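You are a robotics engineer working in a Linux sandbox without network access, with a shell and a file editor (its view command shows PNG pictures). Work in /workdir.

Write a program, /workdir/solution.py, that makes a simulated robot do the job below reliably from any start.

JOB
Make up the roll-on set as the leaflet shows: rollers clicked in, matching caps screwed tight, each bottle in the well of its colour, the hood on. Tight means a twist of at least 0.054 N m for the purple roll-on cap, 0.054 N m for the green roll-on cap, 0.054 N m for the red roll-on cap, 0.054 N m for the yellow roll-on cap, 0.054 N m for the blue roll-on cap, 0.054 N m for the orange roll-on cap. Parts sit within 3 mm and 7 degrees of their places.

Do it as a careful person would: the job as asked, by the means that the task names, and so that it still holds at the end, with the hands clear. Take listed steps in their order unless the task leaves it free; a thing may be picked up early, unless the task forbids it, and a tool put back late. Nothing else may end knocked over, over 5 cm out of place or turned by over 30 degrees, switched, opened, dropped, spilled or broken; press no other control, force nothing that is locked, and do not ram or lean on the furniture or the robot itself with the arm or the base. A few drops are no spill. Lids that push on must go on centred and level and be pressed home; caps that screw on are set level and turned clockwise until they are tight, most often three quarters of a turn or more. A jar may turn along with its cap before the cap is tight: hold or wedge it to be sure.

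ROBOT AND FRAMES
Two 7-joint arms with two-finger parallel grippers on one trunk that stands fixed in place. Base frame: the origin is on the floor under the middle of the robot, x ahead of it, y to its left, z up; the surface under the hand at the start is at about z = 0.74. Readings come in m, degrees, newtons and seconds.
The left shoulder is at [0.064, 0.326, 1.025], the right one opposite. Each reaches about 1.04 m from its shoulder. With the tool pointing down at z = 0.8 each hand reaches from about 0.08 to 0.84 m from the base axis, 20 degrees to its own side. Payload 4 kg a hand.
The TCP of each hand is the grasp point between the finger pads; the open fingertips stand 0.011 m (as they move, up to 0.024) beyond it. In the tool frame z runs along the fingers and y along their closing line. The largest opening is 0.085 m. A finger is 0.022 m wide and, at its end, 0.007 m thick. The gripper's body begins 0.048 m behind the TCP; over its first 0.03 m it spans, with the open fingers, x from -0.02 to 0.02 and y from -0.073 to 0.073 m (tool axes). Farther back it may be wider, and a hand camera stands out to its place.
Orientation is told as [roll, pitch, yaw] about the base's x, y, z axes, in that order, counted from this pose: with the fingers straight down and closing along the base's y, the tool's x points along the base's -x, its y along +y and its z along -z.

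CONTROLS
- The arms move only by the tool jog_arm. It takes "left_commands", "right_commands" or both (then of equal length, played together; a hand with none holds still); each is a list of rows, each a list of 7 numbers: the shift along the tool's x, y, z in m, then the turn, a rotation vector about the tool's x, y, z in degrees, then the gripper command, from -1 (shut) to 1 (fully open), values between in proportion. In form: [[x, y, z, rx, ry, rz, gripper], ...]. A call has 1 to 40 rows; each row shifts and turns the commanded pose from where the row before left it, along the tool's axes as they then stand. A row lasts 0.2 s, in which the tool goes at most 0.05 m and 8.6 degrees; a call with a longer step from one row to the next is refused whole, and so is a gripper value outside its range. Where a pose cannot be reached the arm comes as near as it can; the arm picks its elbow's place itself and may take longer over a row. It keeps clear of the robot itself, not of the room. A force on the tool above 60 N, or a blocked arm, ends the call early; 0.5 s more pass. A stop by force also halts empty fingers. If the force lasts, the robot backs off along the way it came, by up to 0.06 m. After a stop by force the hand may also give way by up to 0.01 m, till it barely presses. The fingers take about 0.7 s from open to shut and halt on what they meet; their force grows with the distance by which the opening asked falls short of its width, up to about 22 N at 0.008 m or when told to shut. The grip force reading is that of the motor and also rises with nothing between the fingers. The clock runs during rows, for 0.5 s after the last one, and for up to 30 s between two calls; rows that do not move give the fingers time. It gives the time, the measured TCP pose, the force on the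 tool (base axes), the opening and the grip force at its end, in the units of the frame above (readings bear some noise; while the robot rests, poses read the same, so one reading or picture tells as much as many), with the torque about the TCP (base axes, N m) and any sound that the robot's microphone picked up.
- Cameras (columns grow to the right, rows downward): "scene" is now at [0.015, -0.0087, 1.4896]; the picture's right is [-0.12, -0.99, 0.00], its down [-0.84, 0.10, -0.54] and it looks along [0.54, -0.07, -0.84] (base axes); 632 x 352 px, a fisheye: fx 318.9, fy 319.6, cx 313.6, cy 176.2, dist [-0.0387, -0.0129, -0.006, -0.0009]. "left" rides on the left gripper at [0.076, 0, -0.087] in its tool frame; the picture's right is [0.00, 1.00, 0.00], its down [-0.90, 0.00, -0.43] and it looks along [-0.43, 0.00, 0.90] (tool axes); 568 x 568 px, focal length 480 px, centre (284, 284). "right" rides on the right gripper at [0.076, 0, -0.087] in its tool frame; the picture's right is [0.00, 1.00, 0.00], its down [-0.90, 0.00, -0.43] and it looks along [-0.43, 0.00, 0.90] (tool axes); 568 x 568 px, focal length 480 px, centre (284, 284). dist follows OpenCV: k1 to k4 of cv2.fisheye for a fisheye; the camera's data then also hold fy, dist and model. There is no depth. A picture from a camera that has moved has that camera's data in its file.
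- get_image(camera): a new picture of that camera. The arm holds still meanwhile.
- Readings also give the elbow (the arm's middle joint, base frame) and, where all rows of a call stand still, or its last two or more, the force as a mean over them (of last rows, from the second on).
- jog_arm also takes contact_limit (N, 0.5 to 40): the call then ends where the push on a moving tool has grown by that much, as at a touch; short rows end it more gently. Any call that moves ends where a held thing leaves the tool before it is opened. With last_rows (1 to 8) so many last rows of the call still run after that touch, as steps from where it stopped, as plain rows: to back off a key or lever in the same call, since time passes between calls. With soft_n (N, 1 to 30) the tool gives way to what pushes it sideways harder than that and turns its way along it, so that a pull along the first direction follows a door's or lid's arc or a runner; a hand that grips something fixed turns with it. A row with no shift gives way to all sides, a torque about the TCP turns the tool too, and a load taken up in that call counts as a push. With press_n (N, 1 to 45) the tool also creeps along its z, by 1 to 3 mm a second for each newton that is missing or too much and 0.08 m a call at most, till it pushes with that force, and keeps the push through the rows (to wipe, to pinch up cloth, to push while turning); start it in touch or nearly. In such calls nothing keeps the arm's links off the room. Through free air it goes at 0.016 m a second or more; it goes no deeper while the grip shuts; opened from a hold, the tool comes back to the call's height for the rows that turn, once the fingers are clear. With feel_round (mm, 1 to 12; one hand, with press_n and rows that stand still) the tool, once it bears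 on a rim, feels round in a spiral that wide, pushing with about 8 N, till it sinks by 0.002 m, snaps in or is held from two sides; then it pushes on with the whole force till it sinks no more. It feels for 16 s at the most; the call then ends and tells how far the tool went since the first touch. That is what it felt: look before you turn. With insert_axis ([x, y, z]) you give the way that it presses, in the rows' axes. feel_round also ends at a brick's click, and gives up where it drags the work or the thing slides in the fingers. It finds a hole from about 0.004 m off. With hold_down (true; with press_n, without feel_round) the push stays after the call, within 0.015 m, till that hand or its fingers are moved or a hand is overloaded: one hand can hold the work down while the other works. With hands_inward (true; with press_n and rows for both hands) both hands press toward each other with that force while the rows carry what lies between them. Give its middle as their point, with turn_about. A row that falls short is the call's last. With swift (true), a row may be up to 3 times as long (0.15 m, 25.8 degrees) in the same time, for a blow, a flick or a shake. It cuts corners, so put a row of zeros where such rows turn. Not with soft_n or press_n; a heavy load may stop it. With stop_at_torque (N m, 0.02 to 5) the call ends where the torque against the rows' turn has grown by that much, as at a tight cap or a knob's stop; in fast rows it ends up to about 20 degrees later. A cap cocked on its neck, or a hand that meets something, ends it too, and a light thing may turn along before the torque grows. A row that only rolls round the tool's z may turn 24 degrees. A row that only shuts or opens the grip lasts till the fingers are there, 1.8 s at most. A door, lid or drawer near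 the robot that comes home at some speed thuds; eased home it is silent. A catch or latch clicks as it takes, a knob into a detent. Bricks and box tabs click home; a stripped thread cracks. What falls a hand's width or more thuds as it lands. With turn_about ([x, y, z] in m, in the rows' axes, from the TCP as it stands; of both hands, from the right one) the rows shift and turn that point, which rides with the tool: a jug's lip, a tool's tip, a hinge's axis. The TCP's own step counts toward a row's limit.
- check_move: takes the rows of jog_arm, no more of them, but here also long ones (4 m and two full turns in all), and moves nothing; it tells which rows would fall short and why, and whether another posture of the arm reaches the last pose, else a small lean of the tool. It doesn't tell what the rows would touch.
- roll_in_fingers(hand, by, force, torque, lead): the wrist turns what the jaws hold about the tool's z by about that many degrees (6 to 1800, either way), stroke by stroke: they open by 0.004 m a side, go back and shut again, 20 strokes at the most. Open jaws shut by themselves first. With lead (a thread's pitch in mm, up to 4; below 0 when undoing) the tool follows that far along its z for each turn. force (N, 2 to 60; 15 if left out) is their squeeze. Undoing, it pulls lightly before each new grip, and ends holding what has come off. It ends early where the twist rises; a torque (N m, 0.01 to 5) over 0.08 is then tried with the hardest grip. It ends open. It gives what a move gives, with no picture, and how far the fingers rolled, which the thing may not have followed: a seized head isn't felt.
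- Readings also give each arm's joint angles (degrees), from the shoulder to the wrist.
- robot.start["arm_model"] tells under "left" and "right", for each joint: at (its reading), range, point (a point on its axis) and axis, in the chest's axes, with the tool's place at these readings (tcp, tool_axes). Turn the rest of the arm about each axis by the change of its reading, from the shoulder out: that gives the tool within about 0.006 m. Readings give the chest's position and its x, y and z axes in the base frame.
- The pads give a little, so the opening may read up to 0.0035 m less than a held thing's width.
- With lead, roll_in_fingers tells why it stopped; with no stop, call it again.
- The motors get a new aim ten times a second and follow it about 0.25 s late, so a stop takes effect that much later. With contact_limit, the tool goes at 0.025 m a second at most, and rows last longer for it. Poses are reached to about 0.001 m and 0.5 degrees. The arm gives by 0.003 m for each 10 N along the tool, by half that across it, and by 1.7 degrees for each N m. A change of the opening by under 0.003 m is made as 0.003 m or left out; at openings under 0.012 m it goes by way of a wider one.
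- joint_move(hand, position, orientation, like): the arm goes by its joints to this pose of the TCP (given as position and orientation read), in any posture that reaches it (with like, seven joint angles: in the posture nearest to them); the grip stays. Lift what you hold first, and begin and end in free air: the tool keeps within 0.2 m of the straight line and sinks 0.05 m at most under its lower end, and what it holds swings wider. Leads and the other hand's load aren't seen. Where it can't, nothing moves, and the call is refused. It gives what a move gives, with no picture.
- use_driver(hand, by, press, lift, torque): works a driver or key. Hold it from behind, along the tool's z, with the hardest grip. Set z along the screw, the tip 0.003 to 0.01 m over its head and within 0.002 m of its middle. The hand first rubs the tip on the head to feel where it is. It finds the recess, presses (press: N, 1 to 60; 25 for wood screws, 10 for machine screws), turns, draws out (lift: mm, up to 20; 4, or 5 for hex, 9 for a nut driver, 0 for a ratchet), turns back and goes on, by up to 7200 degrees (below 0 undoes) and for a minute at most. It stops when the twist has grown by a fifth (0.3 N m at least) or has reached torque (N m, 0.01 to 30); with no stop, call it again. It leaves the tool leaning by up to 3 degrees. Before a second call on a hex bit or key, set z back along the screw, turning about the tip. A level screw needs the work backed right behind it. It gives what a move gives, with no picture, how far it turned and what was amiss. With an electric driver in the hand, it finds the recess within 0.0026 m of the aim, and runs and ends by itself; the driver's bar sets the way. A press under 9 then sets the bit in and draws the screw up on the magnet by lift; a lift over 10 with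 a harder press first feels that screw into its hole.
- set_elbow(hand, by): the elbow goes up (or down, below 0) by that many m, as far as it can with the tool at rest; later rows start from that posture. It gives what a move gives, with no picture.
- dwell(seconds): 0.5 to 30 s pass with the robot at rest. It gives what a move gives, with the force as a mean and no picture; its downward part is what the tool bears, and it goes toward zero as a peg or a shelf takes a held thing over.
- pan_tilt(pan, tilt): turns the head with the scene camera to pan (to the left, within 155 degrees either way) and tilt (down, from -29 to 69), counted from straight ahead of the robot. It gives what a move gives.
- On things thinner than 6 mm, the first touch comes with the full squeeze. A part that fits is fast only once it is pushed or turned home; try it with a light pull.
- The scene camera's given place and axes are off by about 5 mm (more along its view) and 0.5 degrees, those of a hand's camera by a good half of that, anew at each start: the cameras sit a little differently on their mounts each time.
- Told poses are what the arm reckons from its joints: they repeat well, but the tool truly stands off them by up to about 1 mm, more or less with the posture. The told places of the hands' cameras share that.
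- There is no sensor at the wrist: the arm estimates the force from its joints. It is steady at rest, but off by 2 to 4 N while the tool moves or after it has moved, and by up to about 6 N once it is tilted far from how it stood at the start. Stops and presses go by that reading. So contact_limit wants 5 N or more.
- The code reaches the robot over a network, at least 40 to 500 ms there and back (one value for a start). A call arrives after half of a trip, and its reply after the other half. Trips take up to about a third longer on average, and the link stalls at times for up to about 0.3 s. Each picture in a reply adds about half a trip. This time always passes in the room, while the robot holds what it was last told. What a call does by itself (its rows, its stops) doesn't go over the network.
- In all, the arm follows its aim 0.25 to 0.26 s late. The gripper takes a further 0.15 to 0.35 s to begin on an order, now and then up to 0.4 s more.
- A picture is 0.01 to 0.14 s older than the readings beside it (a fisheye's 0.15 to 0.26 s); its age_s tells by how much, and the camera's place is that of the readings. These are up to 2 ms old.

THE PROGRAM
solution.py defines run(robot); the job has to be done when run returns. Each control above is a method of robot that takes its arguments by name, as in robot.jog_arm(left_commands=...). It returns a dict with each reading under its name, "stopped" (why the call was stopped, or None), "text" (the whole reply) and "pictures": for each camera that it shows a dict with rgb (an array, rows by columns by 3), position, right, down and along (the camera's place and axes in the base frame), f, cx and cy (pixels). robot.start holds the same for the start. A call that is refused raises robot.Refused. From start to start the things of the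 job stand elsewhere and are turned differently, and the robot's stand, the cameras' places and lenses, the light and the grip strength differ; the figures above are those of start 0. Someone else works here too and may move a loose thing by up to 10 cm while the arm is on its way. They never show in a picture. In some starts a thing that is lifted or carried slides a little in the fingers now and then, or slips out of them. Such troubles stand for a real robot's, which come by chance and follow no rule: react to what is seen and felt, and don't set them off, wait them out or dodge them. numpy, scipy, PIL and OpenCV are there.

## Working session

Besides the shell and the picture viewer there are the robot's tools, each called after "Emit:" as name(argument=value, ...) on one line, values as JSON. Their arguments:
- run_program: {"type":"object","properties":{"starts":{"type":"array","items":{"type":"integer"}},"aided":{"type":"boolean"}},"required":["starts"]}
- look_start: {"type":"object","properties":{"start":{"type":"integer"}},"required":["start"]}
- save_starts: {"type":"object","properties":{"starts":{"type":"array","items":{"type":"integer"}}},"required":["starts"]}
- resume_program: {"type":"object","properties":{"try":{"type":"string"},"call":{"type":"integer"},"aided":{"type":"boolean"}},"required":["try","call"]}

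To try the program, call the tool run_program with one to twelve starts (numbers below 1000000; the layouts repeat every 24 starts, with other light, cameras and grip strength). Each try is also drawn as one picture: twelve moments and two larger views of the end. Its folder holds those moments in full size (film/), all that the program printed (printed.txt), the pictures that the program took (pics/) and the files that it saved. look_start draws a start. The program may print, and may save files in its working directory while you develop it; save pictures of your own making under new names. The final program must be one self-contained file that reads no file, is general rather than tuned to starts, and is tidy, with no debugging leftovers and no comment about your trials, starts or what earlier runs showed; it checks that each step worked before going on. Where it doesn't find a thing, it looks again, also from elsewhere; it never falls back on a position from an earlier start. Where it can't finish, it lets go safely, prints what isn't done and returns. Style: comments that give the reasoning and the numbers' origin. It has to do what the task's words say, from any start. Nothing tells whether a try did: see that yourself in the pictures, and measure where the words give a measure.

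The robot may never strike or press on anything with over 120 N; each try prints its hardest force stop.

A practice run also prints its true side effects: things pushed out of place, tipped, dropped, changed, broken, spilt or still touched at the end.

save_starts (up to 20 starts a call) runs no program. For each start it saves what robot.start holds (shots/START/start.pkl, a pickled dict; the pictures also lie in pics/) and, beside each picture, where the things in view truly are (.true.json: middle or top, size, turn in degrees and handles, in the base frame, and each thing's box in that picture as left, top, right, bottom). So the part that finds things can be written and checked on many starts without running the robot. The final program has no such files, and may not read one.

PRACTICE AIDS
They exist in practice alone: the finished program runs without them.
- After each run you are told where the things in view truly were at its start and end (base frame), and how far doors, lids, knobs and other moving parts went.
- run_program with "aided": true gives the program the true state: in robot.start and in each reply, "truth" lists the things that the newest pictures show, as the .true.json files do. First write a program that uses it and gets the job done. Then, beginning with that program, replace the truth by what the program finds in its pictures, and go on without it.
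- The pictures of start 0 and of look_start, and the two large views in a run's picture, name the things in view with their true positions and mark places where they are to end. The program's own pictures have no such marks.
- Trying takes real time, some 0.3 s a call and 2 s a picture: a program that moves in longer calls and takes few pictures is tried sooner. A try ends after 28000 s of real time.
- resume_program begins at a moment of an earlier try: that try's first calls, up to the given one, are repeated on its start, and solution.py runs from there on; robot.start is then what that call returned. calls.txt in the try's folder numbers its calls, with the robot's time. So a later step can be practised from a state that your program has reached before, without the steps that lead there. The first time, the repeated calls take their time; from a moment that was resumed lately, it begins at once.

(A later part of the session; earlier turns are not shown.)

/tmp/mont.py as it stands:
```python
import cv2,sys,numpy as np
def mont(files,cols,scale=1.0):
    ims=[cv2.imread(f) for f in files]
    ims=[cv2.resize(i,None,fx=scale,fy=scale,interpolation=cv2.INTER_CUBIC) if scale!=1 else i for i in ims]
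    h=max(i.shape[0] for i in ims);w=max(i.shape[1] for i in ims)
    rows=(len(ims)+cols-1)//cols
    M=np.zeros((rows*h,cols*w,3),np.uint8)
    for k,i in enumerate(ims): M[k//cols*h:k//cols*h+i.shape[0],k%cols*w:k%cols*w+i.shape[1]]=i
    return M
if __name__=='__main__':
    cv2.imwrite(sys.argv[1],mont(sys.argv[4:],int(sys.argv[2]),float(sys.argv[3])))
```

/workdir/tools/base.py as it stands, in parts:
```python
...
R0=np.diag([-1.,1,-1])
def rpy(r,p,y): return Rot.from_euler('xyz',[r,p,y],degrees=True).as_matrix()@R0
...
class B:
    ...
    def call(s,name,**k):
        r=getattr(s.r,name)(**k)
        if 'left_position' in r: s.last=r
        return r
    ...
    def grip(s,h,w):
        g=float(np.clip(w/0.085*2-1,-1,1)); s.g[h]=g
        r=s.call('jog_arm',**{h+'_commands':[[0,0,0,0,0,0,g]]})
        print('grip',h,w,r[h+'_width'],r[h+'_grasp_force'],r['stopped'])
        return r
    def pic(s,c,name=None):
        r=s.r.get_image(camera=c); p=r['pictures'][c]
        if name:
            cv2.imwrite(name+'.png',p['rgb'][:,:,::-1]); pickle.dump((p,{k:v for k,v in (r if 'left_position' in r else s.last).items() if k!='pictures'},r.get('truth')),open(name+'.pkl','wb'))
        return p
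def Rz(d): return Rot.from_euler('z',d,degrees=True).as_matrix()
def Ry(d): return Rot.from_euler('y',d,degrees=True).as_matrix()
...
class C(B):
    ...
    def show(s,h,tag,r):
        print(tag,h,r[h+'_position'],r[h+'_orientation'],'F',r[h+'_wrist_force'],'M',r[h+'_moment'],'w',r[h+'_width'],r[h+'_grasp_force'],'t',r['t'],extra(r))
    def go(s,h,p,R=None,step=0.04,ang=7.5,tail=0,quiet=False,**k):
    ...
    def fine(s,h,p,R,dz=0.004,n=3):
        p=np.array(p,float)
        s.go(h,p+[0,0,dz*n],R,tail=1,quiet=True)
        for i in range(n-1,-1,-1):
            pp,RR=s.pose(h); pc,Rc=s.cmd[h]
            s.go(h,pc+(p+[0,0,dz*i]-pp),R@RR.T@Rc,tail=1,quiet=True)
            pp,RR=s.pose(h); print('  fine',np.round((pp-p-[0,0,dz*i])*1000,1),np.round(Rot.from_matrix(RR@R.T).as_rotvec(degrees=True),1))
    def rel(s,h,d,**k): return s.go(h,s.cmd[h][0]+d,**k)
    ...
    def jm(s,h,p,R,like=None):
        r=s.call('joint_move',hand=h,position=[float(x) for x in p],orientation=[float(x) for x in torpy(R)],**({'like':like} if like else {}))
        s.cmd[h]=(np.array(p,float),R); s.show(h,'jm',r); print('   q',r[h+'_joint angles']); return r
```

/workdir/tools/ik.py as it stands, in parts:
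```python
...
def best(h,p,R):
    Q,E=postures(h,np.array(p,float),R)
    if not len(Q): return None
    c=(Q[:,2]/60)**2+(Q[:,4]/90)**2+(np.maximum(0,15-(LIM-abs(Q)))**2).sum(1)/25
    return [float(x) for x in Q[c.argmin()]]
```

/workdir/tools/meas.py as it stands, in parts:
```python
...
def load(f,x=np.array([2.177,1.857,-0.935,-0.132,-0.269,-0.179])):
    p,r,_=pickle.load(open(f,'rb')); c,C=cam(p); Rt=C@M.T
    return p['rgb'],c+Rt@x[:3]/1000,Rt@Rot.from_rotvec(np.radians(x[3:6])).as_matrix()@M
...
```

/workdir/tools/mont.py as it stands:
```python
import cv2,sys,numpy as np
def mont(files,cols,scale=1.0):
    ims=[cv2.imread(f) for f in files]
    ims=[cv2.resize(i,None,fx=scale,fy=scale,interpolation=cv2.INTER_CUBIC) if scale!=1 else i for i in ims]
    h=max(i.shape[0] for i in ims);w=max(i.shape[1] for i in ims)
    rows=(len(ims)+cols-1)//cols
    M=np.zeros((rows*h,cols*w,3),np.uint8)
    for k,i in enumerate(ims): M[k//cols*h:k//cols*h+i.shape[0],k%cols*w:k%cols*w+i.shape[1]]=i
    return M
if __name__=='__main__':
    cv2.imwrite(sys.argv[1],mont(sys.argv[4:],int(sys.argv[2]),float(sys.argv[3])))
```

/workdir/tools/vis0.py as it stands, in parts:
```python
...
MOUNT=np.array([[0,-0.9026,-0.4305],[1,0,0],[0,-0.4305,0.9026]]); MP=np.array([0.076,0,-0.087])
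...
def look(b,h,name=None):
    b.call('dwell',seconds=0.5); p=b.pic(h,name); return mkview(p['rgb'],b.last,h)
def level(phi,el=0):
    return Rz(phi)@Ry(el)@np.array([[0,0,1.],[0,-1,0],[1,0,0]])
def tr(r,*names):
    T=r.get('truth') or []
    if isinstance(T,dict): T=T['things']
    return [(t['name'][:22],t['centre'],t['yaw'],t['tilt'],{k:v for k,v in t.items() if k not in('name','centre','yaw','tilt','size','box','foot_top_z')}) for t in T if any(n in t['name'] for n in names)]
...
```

```bash
cd /workdir; tail -14 runs/006_start0/calls.txt; cat > tools/p10.py <<'E'
def run(robot):
    b=C(robot); h='right'
    print(b.last['right_position'],b.last['right_wrist_force'])
    b.rel(h,[0,0,0.002]); b.grip(h,0.022); look(b,h,'a0'); b.pic('left','a0l')
    R=level(25); w=np.array([0.6405,0.0172,0.832])
    b.rel(h,[0,0,0.022]); look(b,h,'a1'); b.pic('left','a1l'); b.grip(h,0)
    b.fine(h,w-0.012*R[:,2]+[0,0,0.016],R,dz=0.002,n=2)
    b.rel(h,[0,0,-0.015],step=0.002,contact_limit=5);  look(b,h,'a2'); b.pic('left','a2l')
    for i in range(10):
        r=b.call('jog_arm',right_commands=[[-0.001,0,0,0,0,0,-1]]*3+[[0,0,0,0,0,0,-1]]*2); b.show(h,'push',r)
        if 'snap' in r['text'] or r['right_wrist_force'][2]>36: break
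    look(b,h,'a3'); b.pic('left','a3l'); print(tr(b.r.get_image(camera='left'),'plinth','yellow','roller'))
    b.call('jog_arm',right_commands=[[0.01,0,0,0,0,0,-1]]*5); look(b,h,'a4'); b.pic('left','a4l'); print(tr(b.r.get_image(camera='left'),'plinth','yellow','roller'))
E
cat tools/base.py tools/vis0.py tools/ik.py tools/p10.py > solution.py
```

```text
79 143.7 s get_image
80 144.2 s get_image
81 147.7 s jog_arm
82 149.0 s dwell
83 149.3 s get_image
84 149.9 s get_image
85 154.0 s jog_arm
86 155.3 s dwell
87 155.7 s get_image
88 156.1 s get_image
89 160.1 s jog_arm
90 161.5 s dwell
91 161.8 s get_image
92 162.3 s get_image
```

Emit:
resume_program(try="006_start0", call=82, aided=true)

```text
start 0: the program ran to its end; ended at 184 s after 31 calls; force stops 0; side effects: none; picture: runs/013_start0/film.png
truly, at the start (base frame, m): dark wooden plinth middle [0.635, 0.033, 0.747], turned -80.0 degrees; bamboo well block middle [0.381, -0.014, 0.755], turned 92.0 degrees; purple lavender roll-on bottle middle [0.491, 0.045, 0.771], turned -160.0 degrees; green tea tree roll-on bottle middle [0.746, 0.183, 0.771], turned 131.0 degrees; red rosehip roll-on bottle middle [0.657, 0.281, 0.771], turned -136.0 degrees; yellow chamomile roll-on bottle middle [0.559, -0.008, 0.771], turned -81.0 degrees; blue juniper roll-on bottle middle [0.515, 0.149, 0.771], turned 110.0 degrees; orange neroli roll-on bottle middle [0.714, 0.243, 0.771], turned 38.0 degrees; clear display hood middle [0.748, 0.01, 0.794], turned -94.0 degrees; white roller insert middle [0.764, -0.155, 0.747], turned 47.0 degrees; white roller insert middle [0.674, -0.119, 0.746], turned -174.0 degrees; white roller insert middle [0.609, -0.114, 0.746], turned 29.0 degrees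; white roller insert middle [0.39, -0.17, 0.746], turned 80.0 degrees; white roller insert middle [0.784, -0.239, 0.746], turned 87.0 degrees; white roller insert middle [0.493, 0.091, 0.747], turned -102.0 degrees; purple roll-on cap middle [0.457, -0.225, 0.75], turned 156.0 degrees
truly, at the end (base frame, m): dark wooden plinth middle [0.636, 0.033, 0.747], turned -81.0 degrees; bamboo well block middle [0.637, 0.034, 0.762], turned -81.0 degrees; purple lavender roll-on bottle middle [0.491, 0.045, 0.771], turned -160.0 degrees; green tea tree roll-on bottle middle [0.746, 0.183, 0.771], turned 131.0 degrees; red rosehip roll-on bottle middle [0.657, 0.281, 0.771], turned -136.0 degrees; yellow chamomile roll-on bottle middle [0.64, 0.017, 0.788], turned -141.0 degrees; blue juniper roll-on bottle middle [0.515, 0.149, 0.771], turned 110.0 degrees; orange neroli roll-on bottle middle [0.714, 0.243, 0.771], turned 38.0 degrees; clear display hood middle [0.748, 0.01, 0.794], turned -94.0 degrees; white roller insert middle [0.764, -0.155, 0.747], turned 47.0 degrees; white roller insert middle [0.674, -0.119, 0.746], turned -174.0 degrees; white roller insert middle [0.609, -0.114, 0.746], turned 29.0 degrees; white roller insert middle [0.64, 0.017, 0.821], turned -49.0 degrees; white roller insert middle [0.493, 0.091, 0.747], turned -102.0 degrees; purple roll-on cap middle [0.457, -0.225, 0.75], turned 156.0 degrees; green roll-on cap middle [0.627, 0.221, 0.75], turned -141.0 degrees
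[0.6215, 0.008, 0.8312] [1.9, -3.9, 4.9]
go err [-0.4 -0.3 -1.9] [-0.1  0.3  0. ] right [0.6211, 0.0077, 0.8313] [136.7, 90.0, -18.3] F [2.4, -3.7, 2.6] M [-0.21, -0.08, 0.49] w 0.0125 21.9 t 150.0 
grip right 0.022 0.0215 0.1 None
go err [-1.1 -0.7 -2.2] [-0.1  0.3  0. ] right [0.6204, 0.0073, 0.853] [86.9, 90.0, -68.1] F [3.1, -3.2, 1.4] M [-0.37, 0.06, 0.24] w 0.0215 0.1 t 155.0 
grip right 0 0.0 17.9 None
  fine [-0.1  0.3 -0.6] [-0. -0.  0.]
  fine [-0.1  0.3  0.7] [-0. -0. -0.]
go err [0.  0.4 7.2] [ 0.1 -0.4  0.1] right [0.6302, 0.0131, 0.8427] [170.1, 89.6, 15.1] F [2.6, -3.3, 3.0] M [-0.28, 0.09, 0.32] w 0.0 12.5 t 164.6 stopped in row 7 (right hand): the force on the tool changed by as much as was asked; the commanded pose now lies on the row's line, as far along as the tool got
push right [0.6298, 0.0124, 0.8424] [119.9, 89.8, -35.0] F [3.1, -3.0, 5.7] M [-0.24, 0.11, 0.32] w 0.0 12.7 t 168.7 
push right [0.6302, 0.0131, 0.8424] [154.2, 89.5, -0.8] F [2.5, -3.3, 9.3] M [-0.26, -0.02, 0.35] w 0.0 11.7 t 170.5 
push right [0.6307, 0.0131, 0.8421] [166.5, 89.2, 11.6] F [2.4, -3.3, 12.9] M [-0.27, -0.04, 0.36] w 0.0 12.5 t 172.4 
push right [0.6317, 0.0133, 0.8418] [169.8, 89.0, 14.9] F [1.5, -3.7, 15.3] M [-0.3, -0.03, 0.37] w 0.0 11.9 t 174.2 
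push right [0.6311, 0.0132, 0.841] [173.7, 88.7, 18.7] F [0.8, -3.1, 18.0] M [-0.31, -0.1, 0.26] w 0.0 12.4 t 176.0 heard: snap
[('dark wooden plinth', [0.636, 0.033, 0.747], -81.0, 0, {}), ('yellow chamomile roll-', [0.64, 0.017, 0.788], -141.0, 2, {}), ('white roller insert', [0.764, -0.155, 0.747], 47.0, 90, {}), ('white roller insert', [0.674, -0.119, 0.746], -174.0, 90, {}), ('white roller insert', [0.641, 0.017, 0.821], -49.0, 2, {}), ('white roller insert', [0.493, 0.091, 0.747], -102.0, 90, {}), ('yellow roll-on cap', [0.497, -0.043, 0.75], 127.0, 90, {})]
[('dark wooden plinth', [0.636, 0.033, 0.747], -81.0, 0, {}), ('yellow chamomile roll-', [0.64, 0.017, 0.788], -141.0, 0, {}), ('white roller insert', [0.764, -0.155, 0.747], 47.0, 90, {}), ('white roller insert', [0.674, -0.119, 0.746], -174.0, 90, {}), ('white roller insert', [0.609, -0.114, 0.746], 29.0, 90, {}), ('white roller insert', [0.64, 0.017, 0.821], -49.0, 0, {}), ('white roller insert', [0.493, 0.091, 0.747], -102.0, 90, {})]
```

```bash
cd /workdir; cat runs/013_start0/printed.txt | cut -c1-260; python3 tools/mont.py /tmp/m.png 4 0.6 runs/013_start0/a[0234].png runs/013_start0/a[0234]l.png
```

```text
[0.6215, 0.008, 0.8312] [1.9, -3.9, 4.9]
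go err [-0.4 -0.3 -1.9] [-0.1  0.3  0. ] right [0.6211, 0.0077, 0.8313] [136.7, 90.0, -18.3] F [2.4, -3.7, 2.6] M [-0.21, -0.08, 0.49] w 0.0125 21.9 t 150.0 
grip right 0.022 0.0215 0.1 None
go err [-1.1 -0.7 -2.2] [-0.1  0.3  0. ] right [0.6204, 0.0073, 0.853] [86.9, 90.0, -68.1] F [3.1, -3.2, 1.4] M [-0.37, 0.06, 0.24] w 0.0215 0.1 t 155.0 
grip right 0 0.0 17.9 None
  fine [-0.1  0.3 -0.6] [-0. -0.  0.]
  fine [-0.1  0.3  0.7] [-0. -0. -0.]
go err [0.  0.4 7.2] [ 0.1 -0.4  0.1] right [0.6302, 0.0131, 0.8427] [170.1, 89.6, 15.1] F [2.6, -3.3, 3.0] M [-0.28, 0.09, 0.32] w 0.0 12.5 t 164.6 stopped in row 7 (right hand): the force on the tool changed by as much as was asked; the commanded pose now li
push right [0.6298, 0.0124, 0.8424] [119.9, 89.8, -35.0] F [3.1, -3.0, 5.7] M [-0.24, 0.11, 0.32] w 0.0 12.7 t 168.7 
push right [0.6302, 0.0131, 0.8424] [154.2, 89.5, -0.8] F [2.5, -3.3, 9.3] M [-0.26, -0.02, 0.35] w 0.0 11.7 t 170.5 
push right [0.6307, 0.0131, 0.8421] [166.5, 89.2, 11.6] F [2.4, -3.3, 12.9] M [-0.27, -0.04, 0.36] w 0.0 12.5 t 172.4 
push right [0.6317, 0.0133, 0.8418] [169.8, 89.0, 14.9] F [1.5, -3.7, 15.3] M [-0.3, -0.03, 0.37] w 0.0 11.9 t 174.2 
push right [0.6311, 0.0132, 0.841] [173.7, 88.7, 18.7] F [0.8, -3.1, 18.0] M [-0.31, -0.1, 0.26] w 0.0 12.4 t 176.0 heard: snap
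[('dark wooden plinth', [0.636, 0.033, 0.747], -81.0, 0, {}), ('yellow chamomile roll-', [0.64, 0.017, 0.788], -141.0, 2, {}), ('white roller insert', [0.764, -0.155, 0.747], 47.0, 90, {}), ('white roller insert', [0.674, -0.119, 0.746], -174.0, 90, {}), ('whi
[('dark wooden plinth', [0.636, 0.033, 0.747], -81.0, 0, {}), ('yellow chamomile roll-', [0.64, 0.017, 0.788], -141.0, 0, {}), ('white roller insert', [0.764, -0.155, 0.747], 47.0, 90, {}), ('white roller insert', [0.674, -0.119, 0.746], -174.0, 90, {}), ('whi
```

View /tmp/m.png

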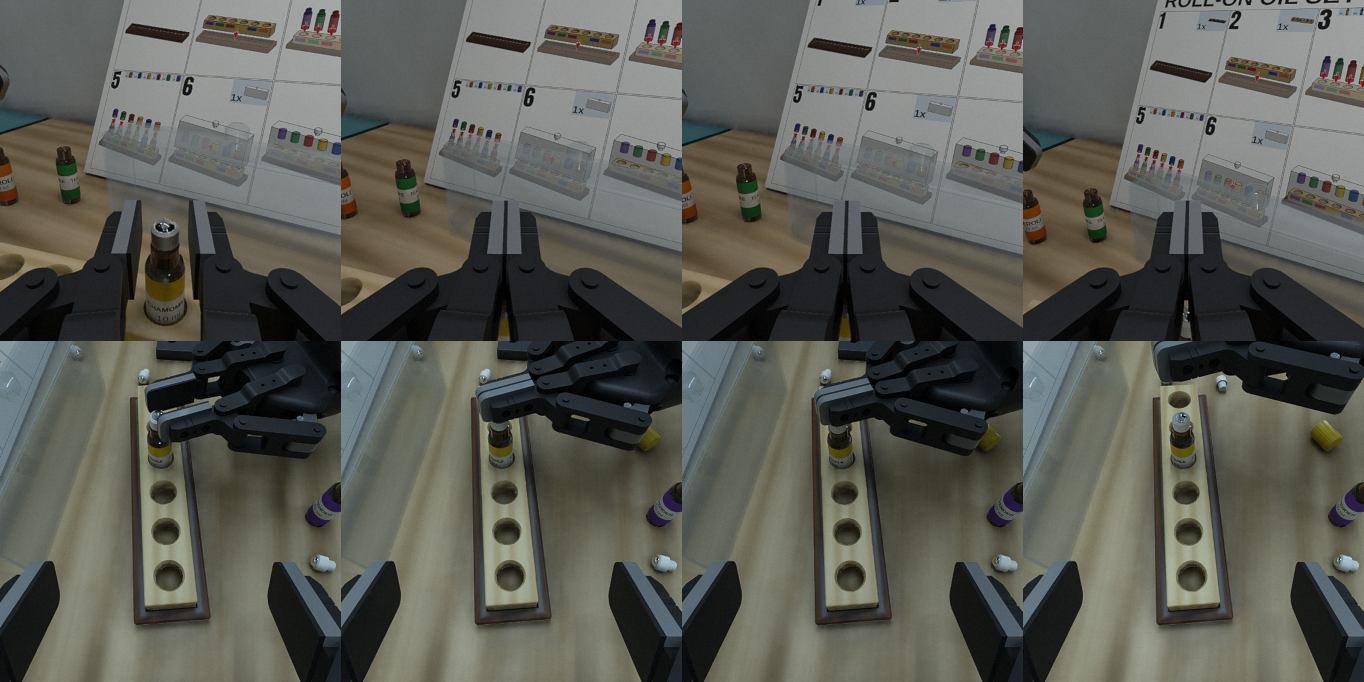

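```bash
cd /workdir; cat > tools/p11.py <<'E'
def run(robot):
    b=C(robot); h='right'
    b.go('left',[0.45,0.40,1.0])
    def cam_at(X,d,yaw,pitch):
        R=Rz(yaw)@Ry(pitch)@R0
        return np.array(X)-R@(MP+MOUNT[:,2]*d),R
    k=[0.748,0.01,0.84]
    for i,(d,yaw,pitch) in enumerate([(0.28,-160,25),(0.2,-160,25),(0.25,20,-10),(0.25,20,-30),(0.25,-70,0)]):
        p,R=cam_at(k,d,yaw,pitch); q=best(h,p,R); print(p,q)
        if q is None: continue
        b.jm(h,p,R,like=q); look(b,h,'v%d'%i)
    R=Rz(20)@Ry(-12)@R0; p=np.array(k)-0.016*R[:,2]
    b.jm(h,p+[0,0,0.08],R,like=best(h,p,R)); b.grip(h,0.035); look(b,h,'g0')
    b.fine(h,p+[0,0,0.004],R); look(b,h,'g1'); b.grip(h,0); b.call('dwell',seconds=1); print(b.last['right_wrist_force'])
    b.rel(h,[0,0,0.03],step=0.01); look(b,h,'g2'); r=b.call('dwell',seconds=2); print(b.last['right_wrist_force'],tr(b.r.get_image(camera='scene'),'hood'))
    b.rel(h,[0,0,-0.04],step=0.005,contact_limit=5); b.grip(h,0.035); b.rel(h,[0,0,0.1])
    R=rpy(0,0,-80); p=np.array([0.635,0.033,0.757])
    b.jm(h,p+[0,0,0.15],R,like=best(h,p,R)); b.grip(h,0.075); b.go(h,p+[0,0,0.008]); b.grip(h,0); b.rel(h,[0,0,0.08]); b.rel(h,[-0.065,0.06,0]); b.rel(h,[0,0,-0.06]);b.rel(h,[0,0,-0.04],step=0.005,contact_limit=5); b.grip(h,0.075); b.rel(h,[0,0,0.15])
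E
cat tools/base.py tools/vis0.py tools/ik.py tools/p11.py > solution.py
```

```text
(no output)
```

Emit:
run_program(starts=[0], aided=true)

```text
start 0: the program ran to its end; ended at 86 s after 43 calls; force stops 0; side effects: none; picture: runs/014_start0/film.png
truly, at the start (base frame, m): dark wooden plinth middle [0.635, 0.033, 0.747], turned -80.0 degrees; bamboo well block middle [0.381, -0.014, 0.755], turned 92.0 degrees; purple lavender roll-on bottle middle [0.491, 0.045, 0.771], turned -160.0 degrees; green tea tree roll-on bottle middle [0.746, 0.183, 0.771], turned 131.0 degrees; red rosehip roll-on bottle middle [0.657, 0.281, 0.771], turned -136.0 degrees; yellow chamomile roll-on bottle middle [0.559, -0.008, 0.771], turned -81.0 degrees; blue juniper roll-on bottle middle [0.515, 0.149, 0.771], turned 110.0 degrees; orange neroli roll-on bottle middle [0.714, 0.243, 0.771], turned 38.0 degrees; clear display hood middle [0.748, 0.01, 0.794], turned -94.0 degrees; white roller insert middle [0.764, -0.155, 0.747], turned 47.0 degrees; white roller insert middle [0.674, -0.119, 0.746], turned -174.0 degrees; white roller insert middle [0.609, -0.114, 0.746], turned 29.0 degrees; white roller insert middle [0.39, -0.17, 0.746], turned 80.0 degrees; white roller insert middle [0.784, -0.239, 0.746], turned 87.0 degrees; white roller insert middle [0.493, 0.091, 0.747], turned -102.0 degrees; purple roll-on cap middle [0.457, -0.225, 0.75], turned 156.0 degrees
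truly, at the end (base frame, m): dark wooden plinth middle [0.583, 0.093, 0.747], turned -82.0 degrees; bamboo well block middle [0.381, -0.014, 0.755], turned 92.0 degrees; purple lavender roll-on bottle middle [0.491, 0.045, 0.771], turned -160.0 degrees; green tea tree roll-on bottle middle [0.746, 0.183, 0.771], turned 131.0 degrees; red rosehip roll-on bottle middle [0.657, 0.281, 0.771], turned -136.0 degrees; yellow chamomile roll-on bottle middle [0.524, -0.01, 0.75], turned -86.0 degrees; blue juniper roll-on bottle middle [0.515, 0.149, 0.771], turned 110.0 degrees; orange neroli roll-on bottle middle [0.714, 0.243, 0.771], turned 38.0 degrees; clear display hood middle [0.747, 0.01, 0.794], turned -94.0 degrees; white roller insert middle [0.764, -0.155, 0.747], turned 47.0 degrees; white roller insert middle [0.674, -0.119, 0.746], turned -174.0 degrees; white roller insert middle [0.609, -0.114, 0.746], turned 29.0 degrees; white roller insert middle [0.493, 0.091, 0.747], turned -102.0 degrees; purple roll-on cap middle [0.457, -0.225, 0.75], turned 156.0 degrees; green roll-on cap middle [0.627, 0.221, 0.75], turned -141.0 degrees; red roll-on cap middle [0.497, 0.312, 0.75], turned -44.0 degrees
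 -18.0, 83.3, 29.2, 34.2, 149.2]
[0.73718361 0.03971778 0.97865   ] None
jm right [0.7451, 0.0087, 0.9361] [0.1, -12.2, 20.2] F [0.7, -2.6, -0.5] M [0.53, 0.0, 0.17] w 0.085 0.2 t 36.6 
   q [23.8, 69.8, -39.0, 11.3, 39.3, 89.2, 169.3]
grip right 0.035 0.0351 0.1 None
  fine [-0.3 -0.3  0.4] [-0.2  0.2 -0.2]
  fine [-0.4 -0.4  0.2] [-0.2  0.2  0.3]
  fine [1.  0.4 0.4] [ 0.4  0.  -0.2]
grip right 0 0.0179 22.5 None
[0.7, -0.6, 2.1]
go err [-0.9  0.7 -1.1] [0.1 0.3 0. ] right [0.7447, 0.01, 0.8887] [0.4, -12.0, 19.8] F [-0.1, -1.0, -1.5] M [0.3, -0.01, -0.03] w 0.0179 21.7 t 52.5 
[0.4, -1.2, -1.2] [('clear display hood', [0.747, 0.01, 0.824], -94.0, 0, {})]
go err [ 0.8 -0.  10.5] [ 0.2  0.2 -0.1] right [0.7464, 0.0093, 0.8603] [0.4, -12.1, 19.7] F [0.1, -0.9, 0.5] M [0.24, -0.01, 0.16] w 0.0179 21.8 t 60.4 stopped in row 9 (right hand): the force on the tool changed by as much as was asked; the commanded pose now lies on the row's line, as far along as the tool got
grip right 0.035 0.0351 0.0 None
go err [-2.3 -1.3 -1. ] [ 0.2 -0.5  0.1] right [0.7441, 0.008, 0.9593] [0.4, -12.6, 19.8] F [0.6, -2.2, 1.1] M [0.39, 0.14, 0.14] w 0.0351 0.0 t 65.5 
jm right [0.6354, 0.0334, 0.9076] [0.2, 0.0, -79.7] F [1.9, -1.4, 2.8] M [0.19, 0.22, 0.13] w 0.0351 0.1 t 71.8 
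   q [31.8, 60.3, -1.7, 32.7, 1.5, 86.8, 67.6]
grip right 0.075 0.0753 0.0 None
go err [-0.4  0.   0. ] [-0.1  0.1 -0.1] right [0.6346, 0.033, 0.765] [-0.1, -0.1, -80.1] F [0.2, -1.2, 1.1] M [0.33, -0.1, 0.02] w 0.0753 0.0 t 75.3 
grip right 0 0.0601 21.7 None
go err [ 0.   0.  -1.1] [-0.1  0.2 -0.1] right [0.635, 0.033, 0.8439] [-0.2, -0.1, -80.1] F [0.4, -1.6, -0.1] M [0.49, 0.01, 0.12] w 0.0601 21.7 t 78.5 
go err [ 0.5 -0.6  0.2] [-0.2 -0.1 -0.2] right [0.5705, 0.0924, 0.8452] [0.1, -0.2, -80.2] F [0.3, -2.9, 2.3] M [0.47, 0.03, -0.01] w 0.0601 22.4 t 80.0 
go err [ 1.2  3.  11.9] [ 0.3 -0.4 -0.1] right [0.5712, 0.096, 0.7969] [0.4, 0.2, -80.1] F [-0.7, -1.5, 16.8] M [0.31, 0.09, 0.15] w 0.0601 21.7 t 81.2 
go err [ 0.9  0.9 38.4] [ 0.1 -0.1  0.1] right [0.5721, 0.0969, 0.7953] [0.5, 0.3, -80.0] F [0.2, -1.2, -0.4] M [0.34, 0.07, 0.12] w 0.0601 22.0 t 82.5 stopped in row 3 (right hand): the force on the tool changed by as much as was asked; the commanded pose now lies on the row's line, as far along as the tool got
grip right 0.075 0.0757 0.1 None
go err [-0.4 -0.6 -0.1] [ 0.1  0.  -0. ] right [0.5717, 0.0963, 0.9452] [0.5, 0.4, -80.0] F [-0.6, 0.6, -1.0] M [-0.13, -0.06, 0.19] w 0.0757 0.1 t 85.9
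```

```bash
cd /workdir; cat runs/014_start0/printed.txt | cut -c1-200; python3 tools/mont.py /tmp/m.png 3 0.85 runs/014_start0/v?.png runs/014_start0/g[02].png
```

```text
go err [-0.2  0.3 -0.5] [-0.2  0.   0. ] left [0.4498, 0.4003, 0.9995] [-0.2, 0.0, 0.0] F [-0.7, -0.3, 0.0] M [0.2, -0.17, 0.04] w 0.085 0.1 t 1.5 
[ 7.20116754e-01 -1.48671520e-04  1.00902399e+00] [27.956596277912695, 44.65914074087479, 0.0, 51.64079910621018, 3.9145699753550787, 58.97083498950175, -9.23955785478367]
jm right [0.7202, -0.0005, 1.0087] [0.1, 24.8, -160.0] F [1.1, -1.5, 1.0] M [0.18, 0.14, 0.26] w 0.085 0.0 t 10.1 
   q [27.9, 44.8, 0.3, 51.3, 3.5, 59.4, -8.8]
[ 7.19461957e-01 -3.86998250e-04  9.29026349e-01] [27.965693622861238, 47.36616729789708, 0.0, 61.221281523846216, 4.6144572718271775, 46.71751510720196, -10.394943287982073]
jm right [0.7193, -0.0004, 0.9292] [0.1, 24.8, -159.9] F [1.5, -2.6, 0.7] M [0.48, 0.12, 0.17] w 0.085 0.0 t 13.6 
   q [28.1, 47.5, 0.6, 60.8, 3.9, 47.2, -9.8]
[ 0.69610936 -0.00888665  0.97105197] [16.817265927727902, 58.72511094803474, -44.651969178131, 33.01600807994595, 40.4761797444408, 86.5374269464537, 160.61044017179415]
jm right [0.6963, -0.0084, 0.9715] [0.1, -10.0, 19.8] F [2.1, -1.9, 2.9] M [0.34, 0.27, 0.13] w 0.085 0.2 t 25.0 
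   q [17.5, 59.8, -44.1, 31.8, 40.4, 86.3, 160.8]
[ 0.65711946 -0.02307781  0.94426192] [19.78349007898072, 36.341333496278395, -15.99372760089284, 83.94902141803402, 26.991616844440387, 33.50833238633976, 150.6188427290396]
jm right [0.6568, -0.0227, 0.9447] [-0.1, -29.9, 20.0] F [2.1, -1.8, 0.6] M [0.24, 0.29, 0.31] w 0.085 0.0 t 30.5 
   q [18.6, 37.1, -18.0, 83.3, 29.2, 34.2, 149.2]
[0.73718361 0.03971778 0.97865   ] None
jm right [0.7451, 0.0087, 0.9361] [0.1, -12.2, 20.2] F [0.7, -2.6, -0.5] M [0.53, 0.0, 0.17] w 0.085 0.2 t 36.6 
   q [23.8, 69.8, -39.0, 11.3, 39.3, 89.2, 169.3]
grip right 0.035 0.0351 0.1 None
  fine [-0.3 -0.3  0.4] [-0.2  0.2 -0.2]
  fine [-0.4 -0.4  0.2] [-0.2  0.2  0.3]
  fine [1.  0.4 0.4] [ 0.4  0.  -0.2]
grip right 0 0.0179 22.5 None
[0.7, -0.6, 2.1]
go err [-0.9  0.7 -1.1] [0.1 0.3 0. ] right [0.7447, 0.01, 0.8887] [0.4, -12.0, 19.8] F [-0.1, -1.0, -1.5] M [0.3, -0.01, -0.03] w 0.0179 21.7 t 52.5 
[0.4, -1.2, -1.2] [('clear display hood', [0.747, 0.01, 0.824], -94.0, 0, {})]
go err [ 0.8 -0.  10.5] [ 0.2  0.2 -0.1] right [0.7464, 0.0093, 0.8603] [0.4, -12.1, 19.7] F [0.1, -0.9, 0.5] M [0.24, -0.01, 0.16] w 0.0179 21.8 t 60.4 stopped in row 9 (right hand): the force on the
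grip right 0.035 0.0351 0.0 None
go err [-2.3 -1.3 -1. ] [ 0.2 -0.5  0.1] right [0.7441, 0.008, 0.9593] [0.4, -12.6, 19.8] F [0.6, -2.2, 1.1] M [0.39, 0.14, 0.14] w 0.0351 0.0 t 65.5 
jm right [0.6354, 0.0334, 0.9076] [0.2, 0.0, -79.7] F [1.9, -1.4, 2.8] M [0.19, 0.22, 0.13] w 0.0351 0.1 t 71.8 
   q [31.8, 60.3, -1.7, 32.7, 1.5, 86.8, 67.6]
grip right 0.075 0.0753 0.0 None
go err [-0.4  0.   0. ] [-0.1  0.1 -0.1] right [0.6346, 0.033, 0.765] [-0.1, -0.1, -80.1] F [0.2, -1.2, 1.1] M [0.33, -0.1, 0.02] w 0.0753 0.0 t 75.3 
grip right 0 0.0601 21.7 None
go err [ 0.   0.  -1.1] [-0.1  0.2 -0.1] right [0.635, 0.033, 0.8439] [-0.2, -0.1, -80.1] F [0.4, -1.6, -0.1] M [0.49, 0.01, 0.12] w 0.0601 21.7 t 78.5 
go err [ 0.5 -0.6  0.2] [-0.2 -0.1 -0.2] right [0.5705, 0.0924, 0.8452] [0.1, -0.2, -80.2] F [0.3, -2.9, 2.3] M [0.47, 0.03, -0.01] w 0.0601 22.4 t 80.0 
go err [ 1.2  3.  11.9] [ 0.3 -0.4 -0.1] right [0.5712, 0.096, 0.7969] [0.4, 0.2, -80.1] F [-0.7, -1.5, 16.8] M [0.31, 0.09, 0.15] w 0.0601 21.7 t 81.2 
go err [ 0.9  0.9 38.4] [ 0.1 -0.1  0.1] right [0.5721, 0.0969, 0.7953] [0.5, 0.3, -80.0] F [0.2, -1.2, -0.4] M [0.34, 0.07, 0.12] w 0.0601 22.0 t 82.5 stopped in row 3 (right hand): the force on the 
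grip right 0.075 0.0757 0.1 None
go err [-0.4 -0.6 -0.1] [ 0.1  0.  -0. ] right [0.5717, 0.0963, 0.9452] [0.5, 0.4, -80.0] F [-0.6, 0.6, -1.0] M [-0.13, -0.06, 0.19] w 0.0757 0.1 t 85.9 
```

View /tmp/m.png

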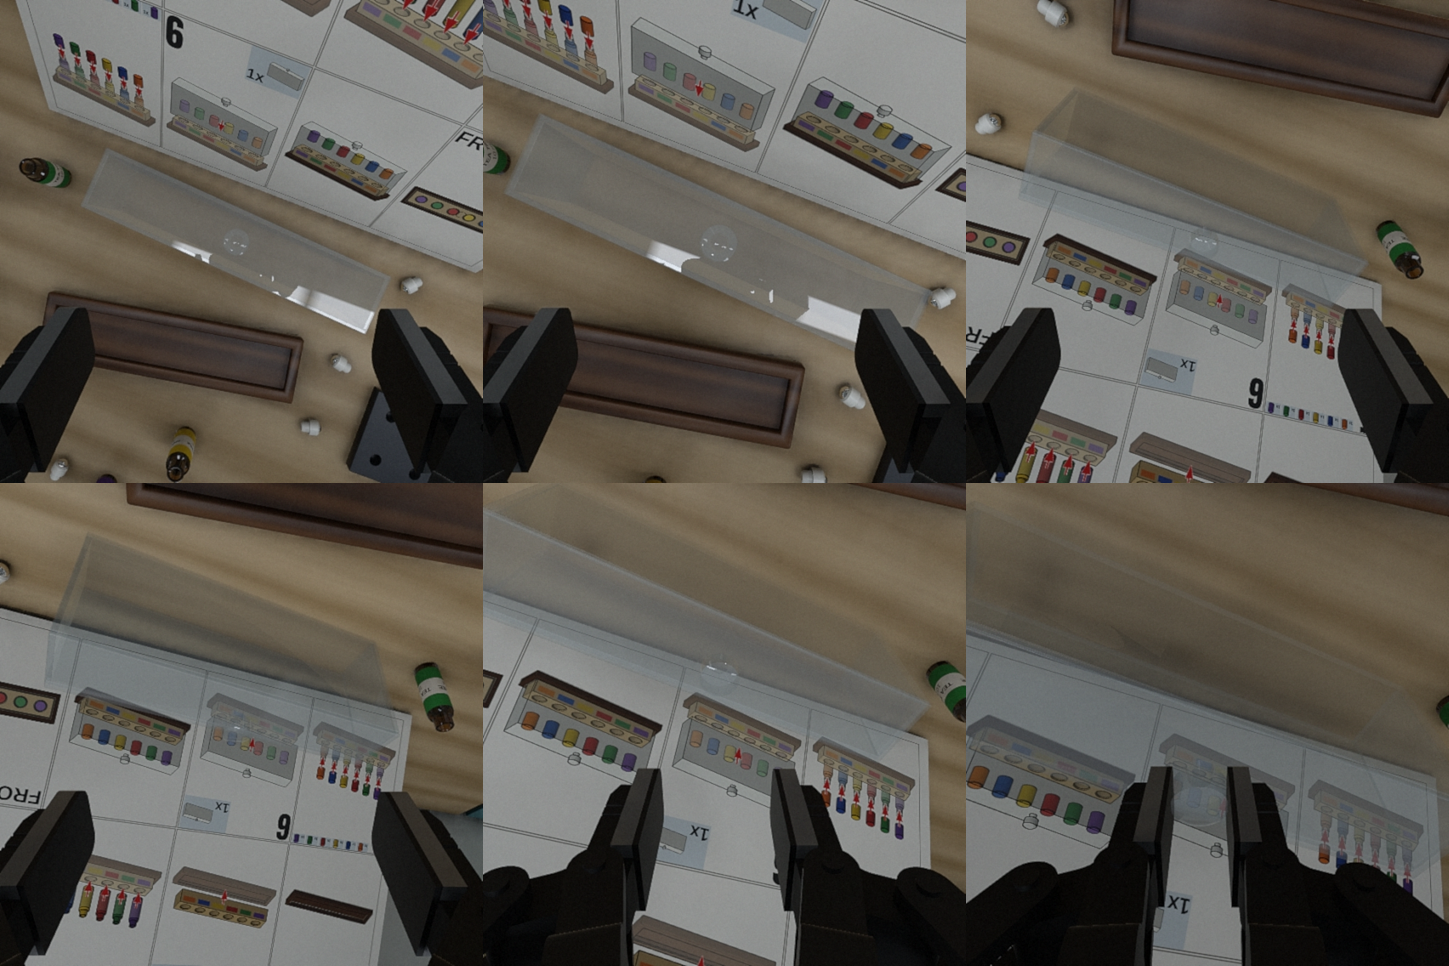

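```bash
cd /workdir; python3 - <<'E'
import pickle,numpy as np,sys,cv2
exec(open('tools/base.py').read())
np.set_printoptions(precision=4,suppress=True,linewidth=170)
ims=[]
for s in range(12):
    st=pickle.load(open(f'shots/{s}/start.pkl','rb'))
    ims.append(st['pictures']['scene']['rgb'][:,60:600,::-1])
    for h in ('left','right'):
        p=st['pictures'][h]; R=rpy(*st[h+'_orientation']); t=np.array(st[h+'_position'])
        if s<4: print(s,h,t,p['f'],p['cx'],p['cy'],R.T@(np.array(p['position'])-t),R.T@np.array(p['along']),R.T@np.array(p['right']),[k for k in p])
cv2.imwrite('/tmp/m.png',np.vstack([np.hstack(ims[i*3:i*3+3]) for i in range(4)]))
E
```

```text
0 left [0.4676 0.2756 1.0657] 480.4 284.0 284.0 [ 0.0756  0.0003 -0.0856] [-0.4304  0.0012  0.9026] [-0.0005  1.     -0.0017] ['position', 'right', 'down', 'along', 'f', 'cx', 'cy', 'age_s', 'rgb']
0 right [ 0.451  -0.0886  1.0372] 480.4 284.0 284.0 [ 0.0771 -0.0004 -0.0871] [-0.4308  0.0003  0.9025] [-0.0017  1.     -0.0013] ['position', 'right', 'down', 'along', 'f', 'cx', 'cy', 'age_s', 'rgb']
1 left [0.4929 0.2281 1.0067] 480.4 284.0 284.0 [ 0.0765  0.0008 -0.0856] [-0.4282  0.0013  0.9036] [ 0.0015  1.     -0.0007] ['position', 'right', 'down', 'along', 'f', 'cx', 'cy', 'age_s', 'rgb']
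1 right [ 0.4879 -0.2398  1.0434] 480.4 284.0 284.0 [ 0.0757 -0.0008 -0.0869] [-0.4291  0.0009  0.9033] [ 0.0003  1.     -0.0008] ['position', 'right', 'down', 'along', 'f', 'cx', 'cy', 'age_s', 'rgb']
2 left [0.4853 0.2447 1.0609] 480.4 284.0 284.0 [ 0.0767 -0.0003 -0.0858] [-0.431   0.0013  0.9024] [ 0.0017  1.     -0.0006] ['position', 'right', 'down', 'along', 'f', 'cx', 'cy', 'age_s', 'rgb']
2 right [ 0.5145 -0.1747  1.0248] 480.4 284.0 284.0 [ 0.0762  0.0008 -0.0869] [-0.4305  0.0013  0.9027] [ 0.0013  1.     -0.0008] ['position', 'right', 'down', 'along', 'f', 'cx', 'cy', 'age_s', 'rgb']
3 left [0.4985 0.217  1.0573] 480.4 284.0 284.0 [ 0.0763 -0.0007 -0.0856] [-0.4308  0.0003  0.9024] [-0.0003  1.     -0.0005] ['position', 'right', 'down', 'along', 'f', 'cx', 'cy', 'age_s', 'rgb']
3 right [ 0.5489 -0.3037  0.9818] 480.4 284.0 284.0 [ 0.0767  0.0013 -0.0871] [-0.4309  0.0005  0.9024] [-0.0001  1.     -0.0005] ['position', 'right', 'down', 'along', 'f', 'cx', 'cy', 'age_s', 'rgb']
```

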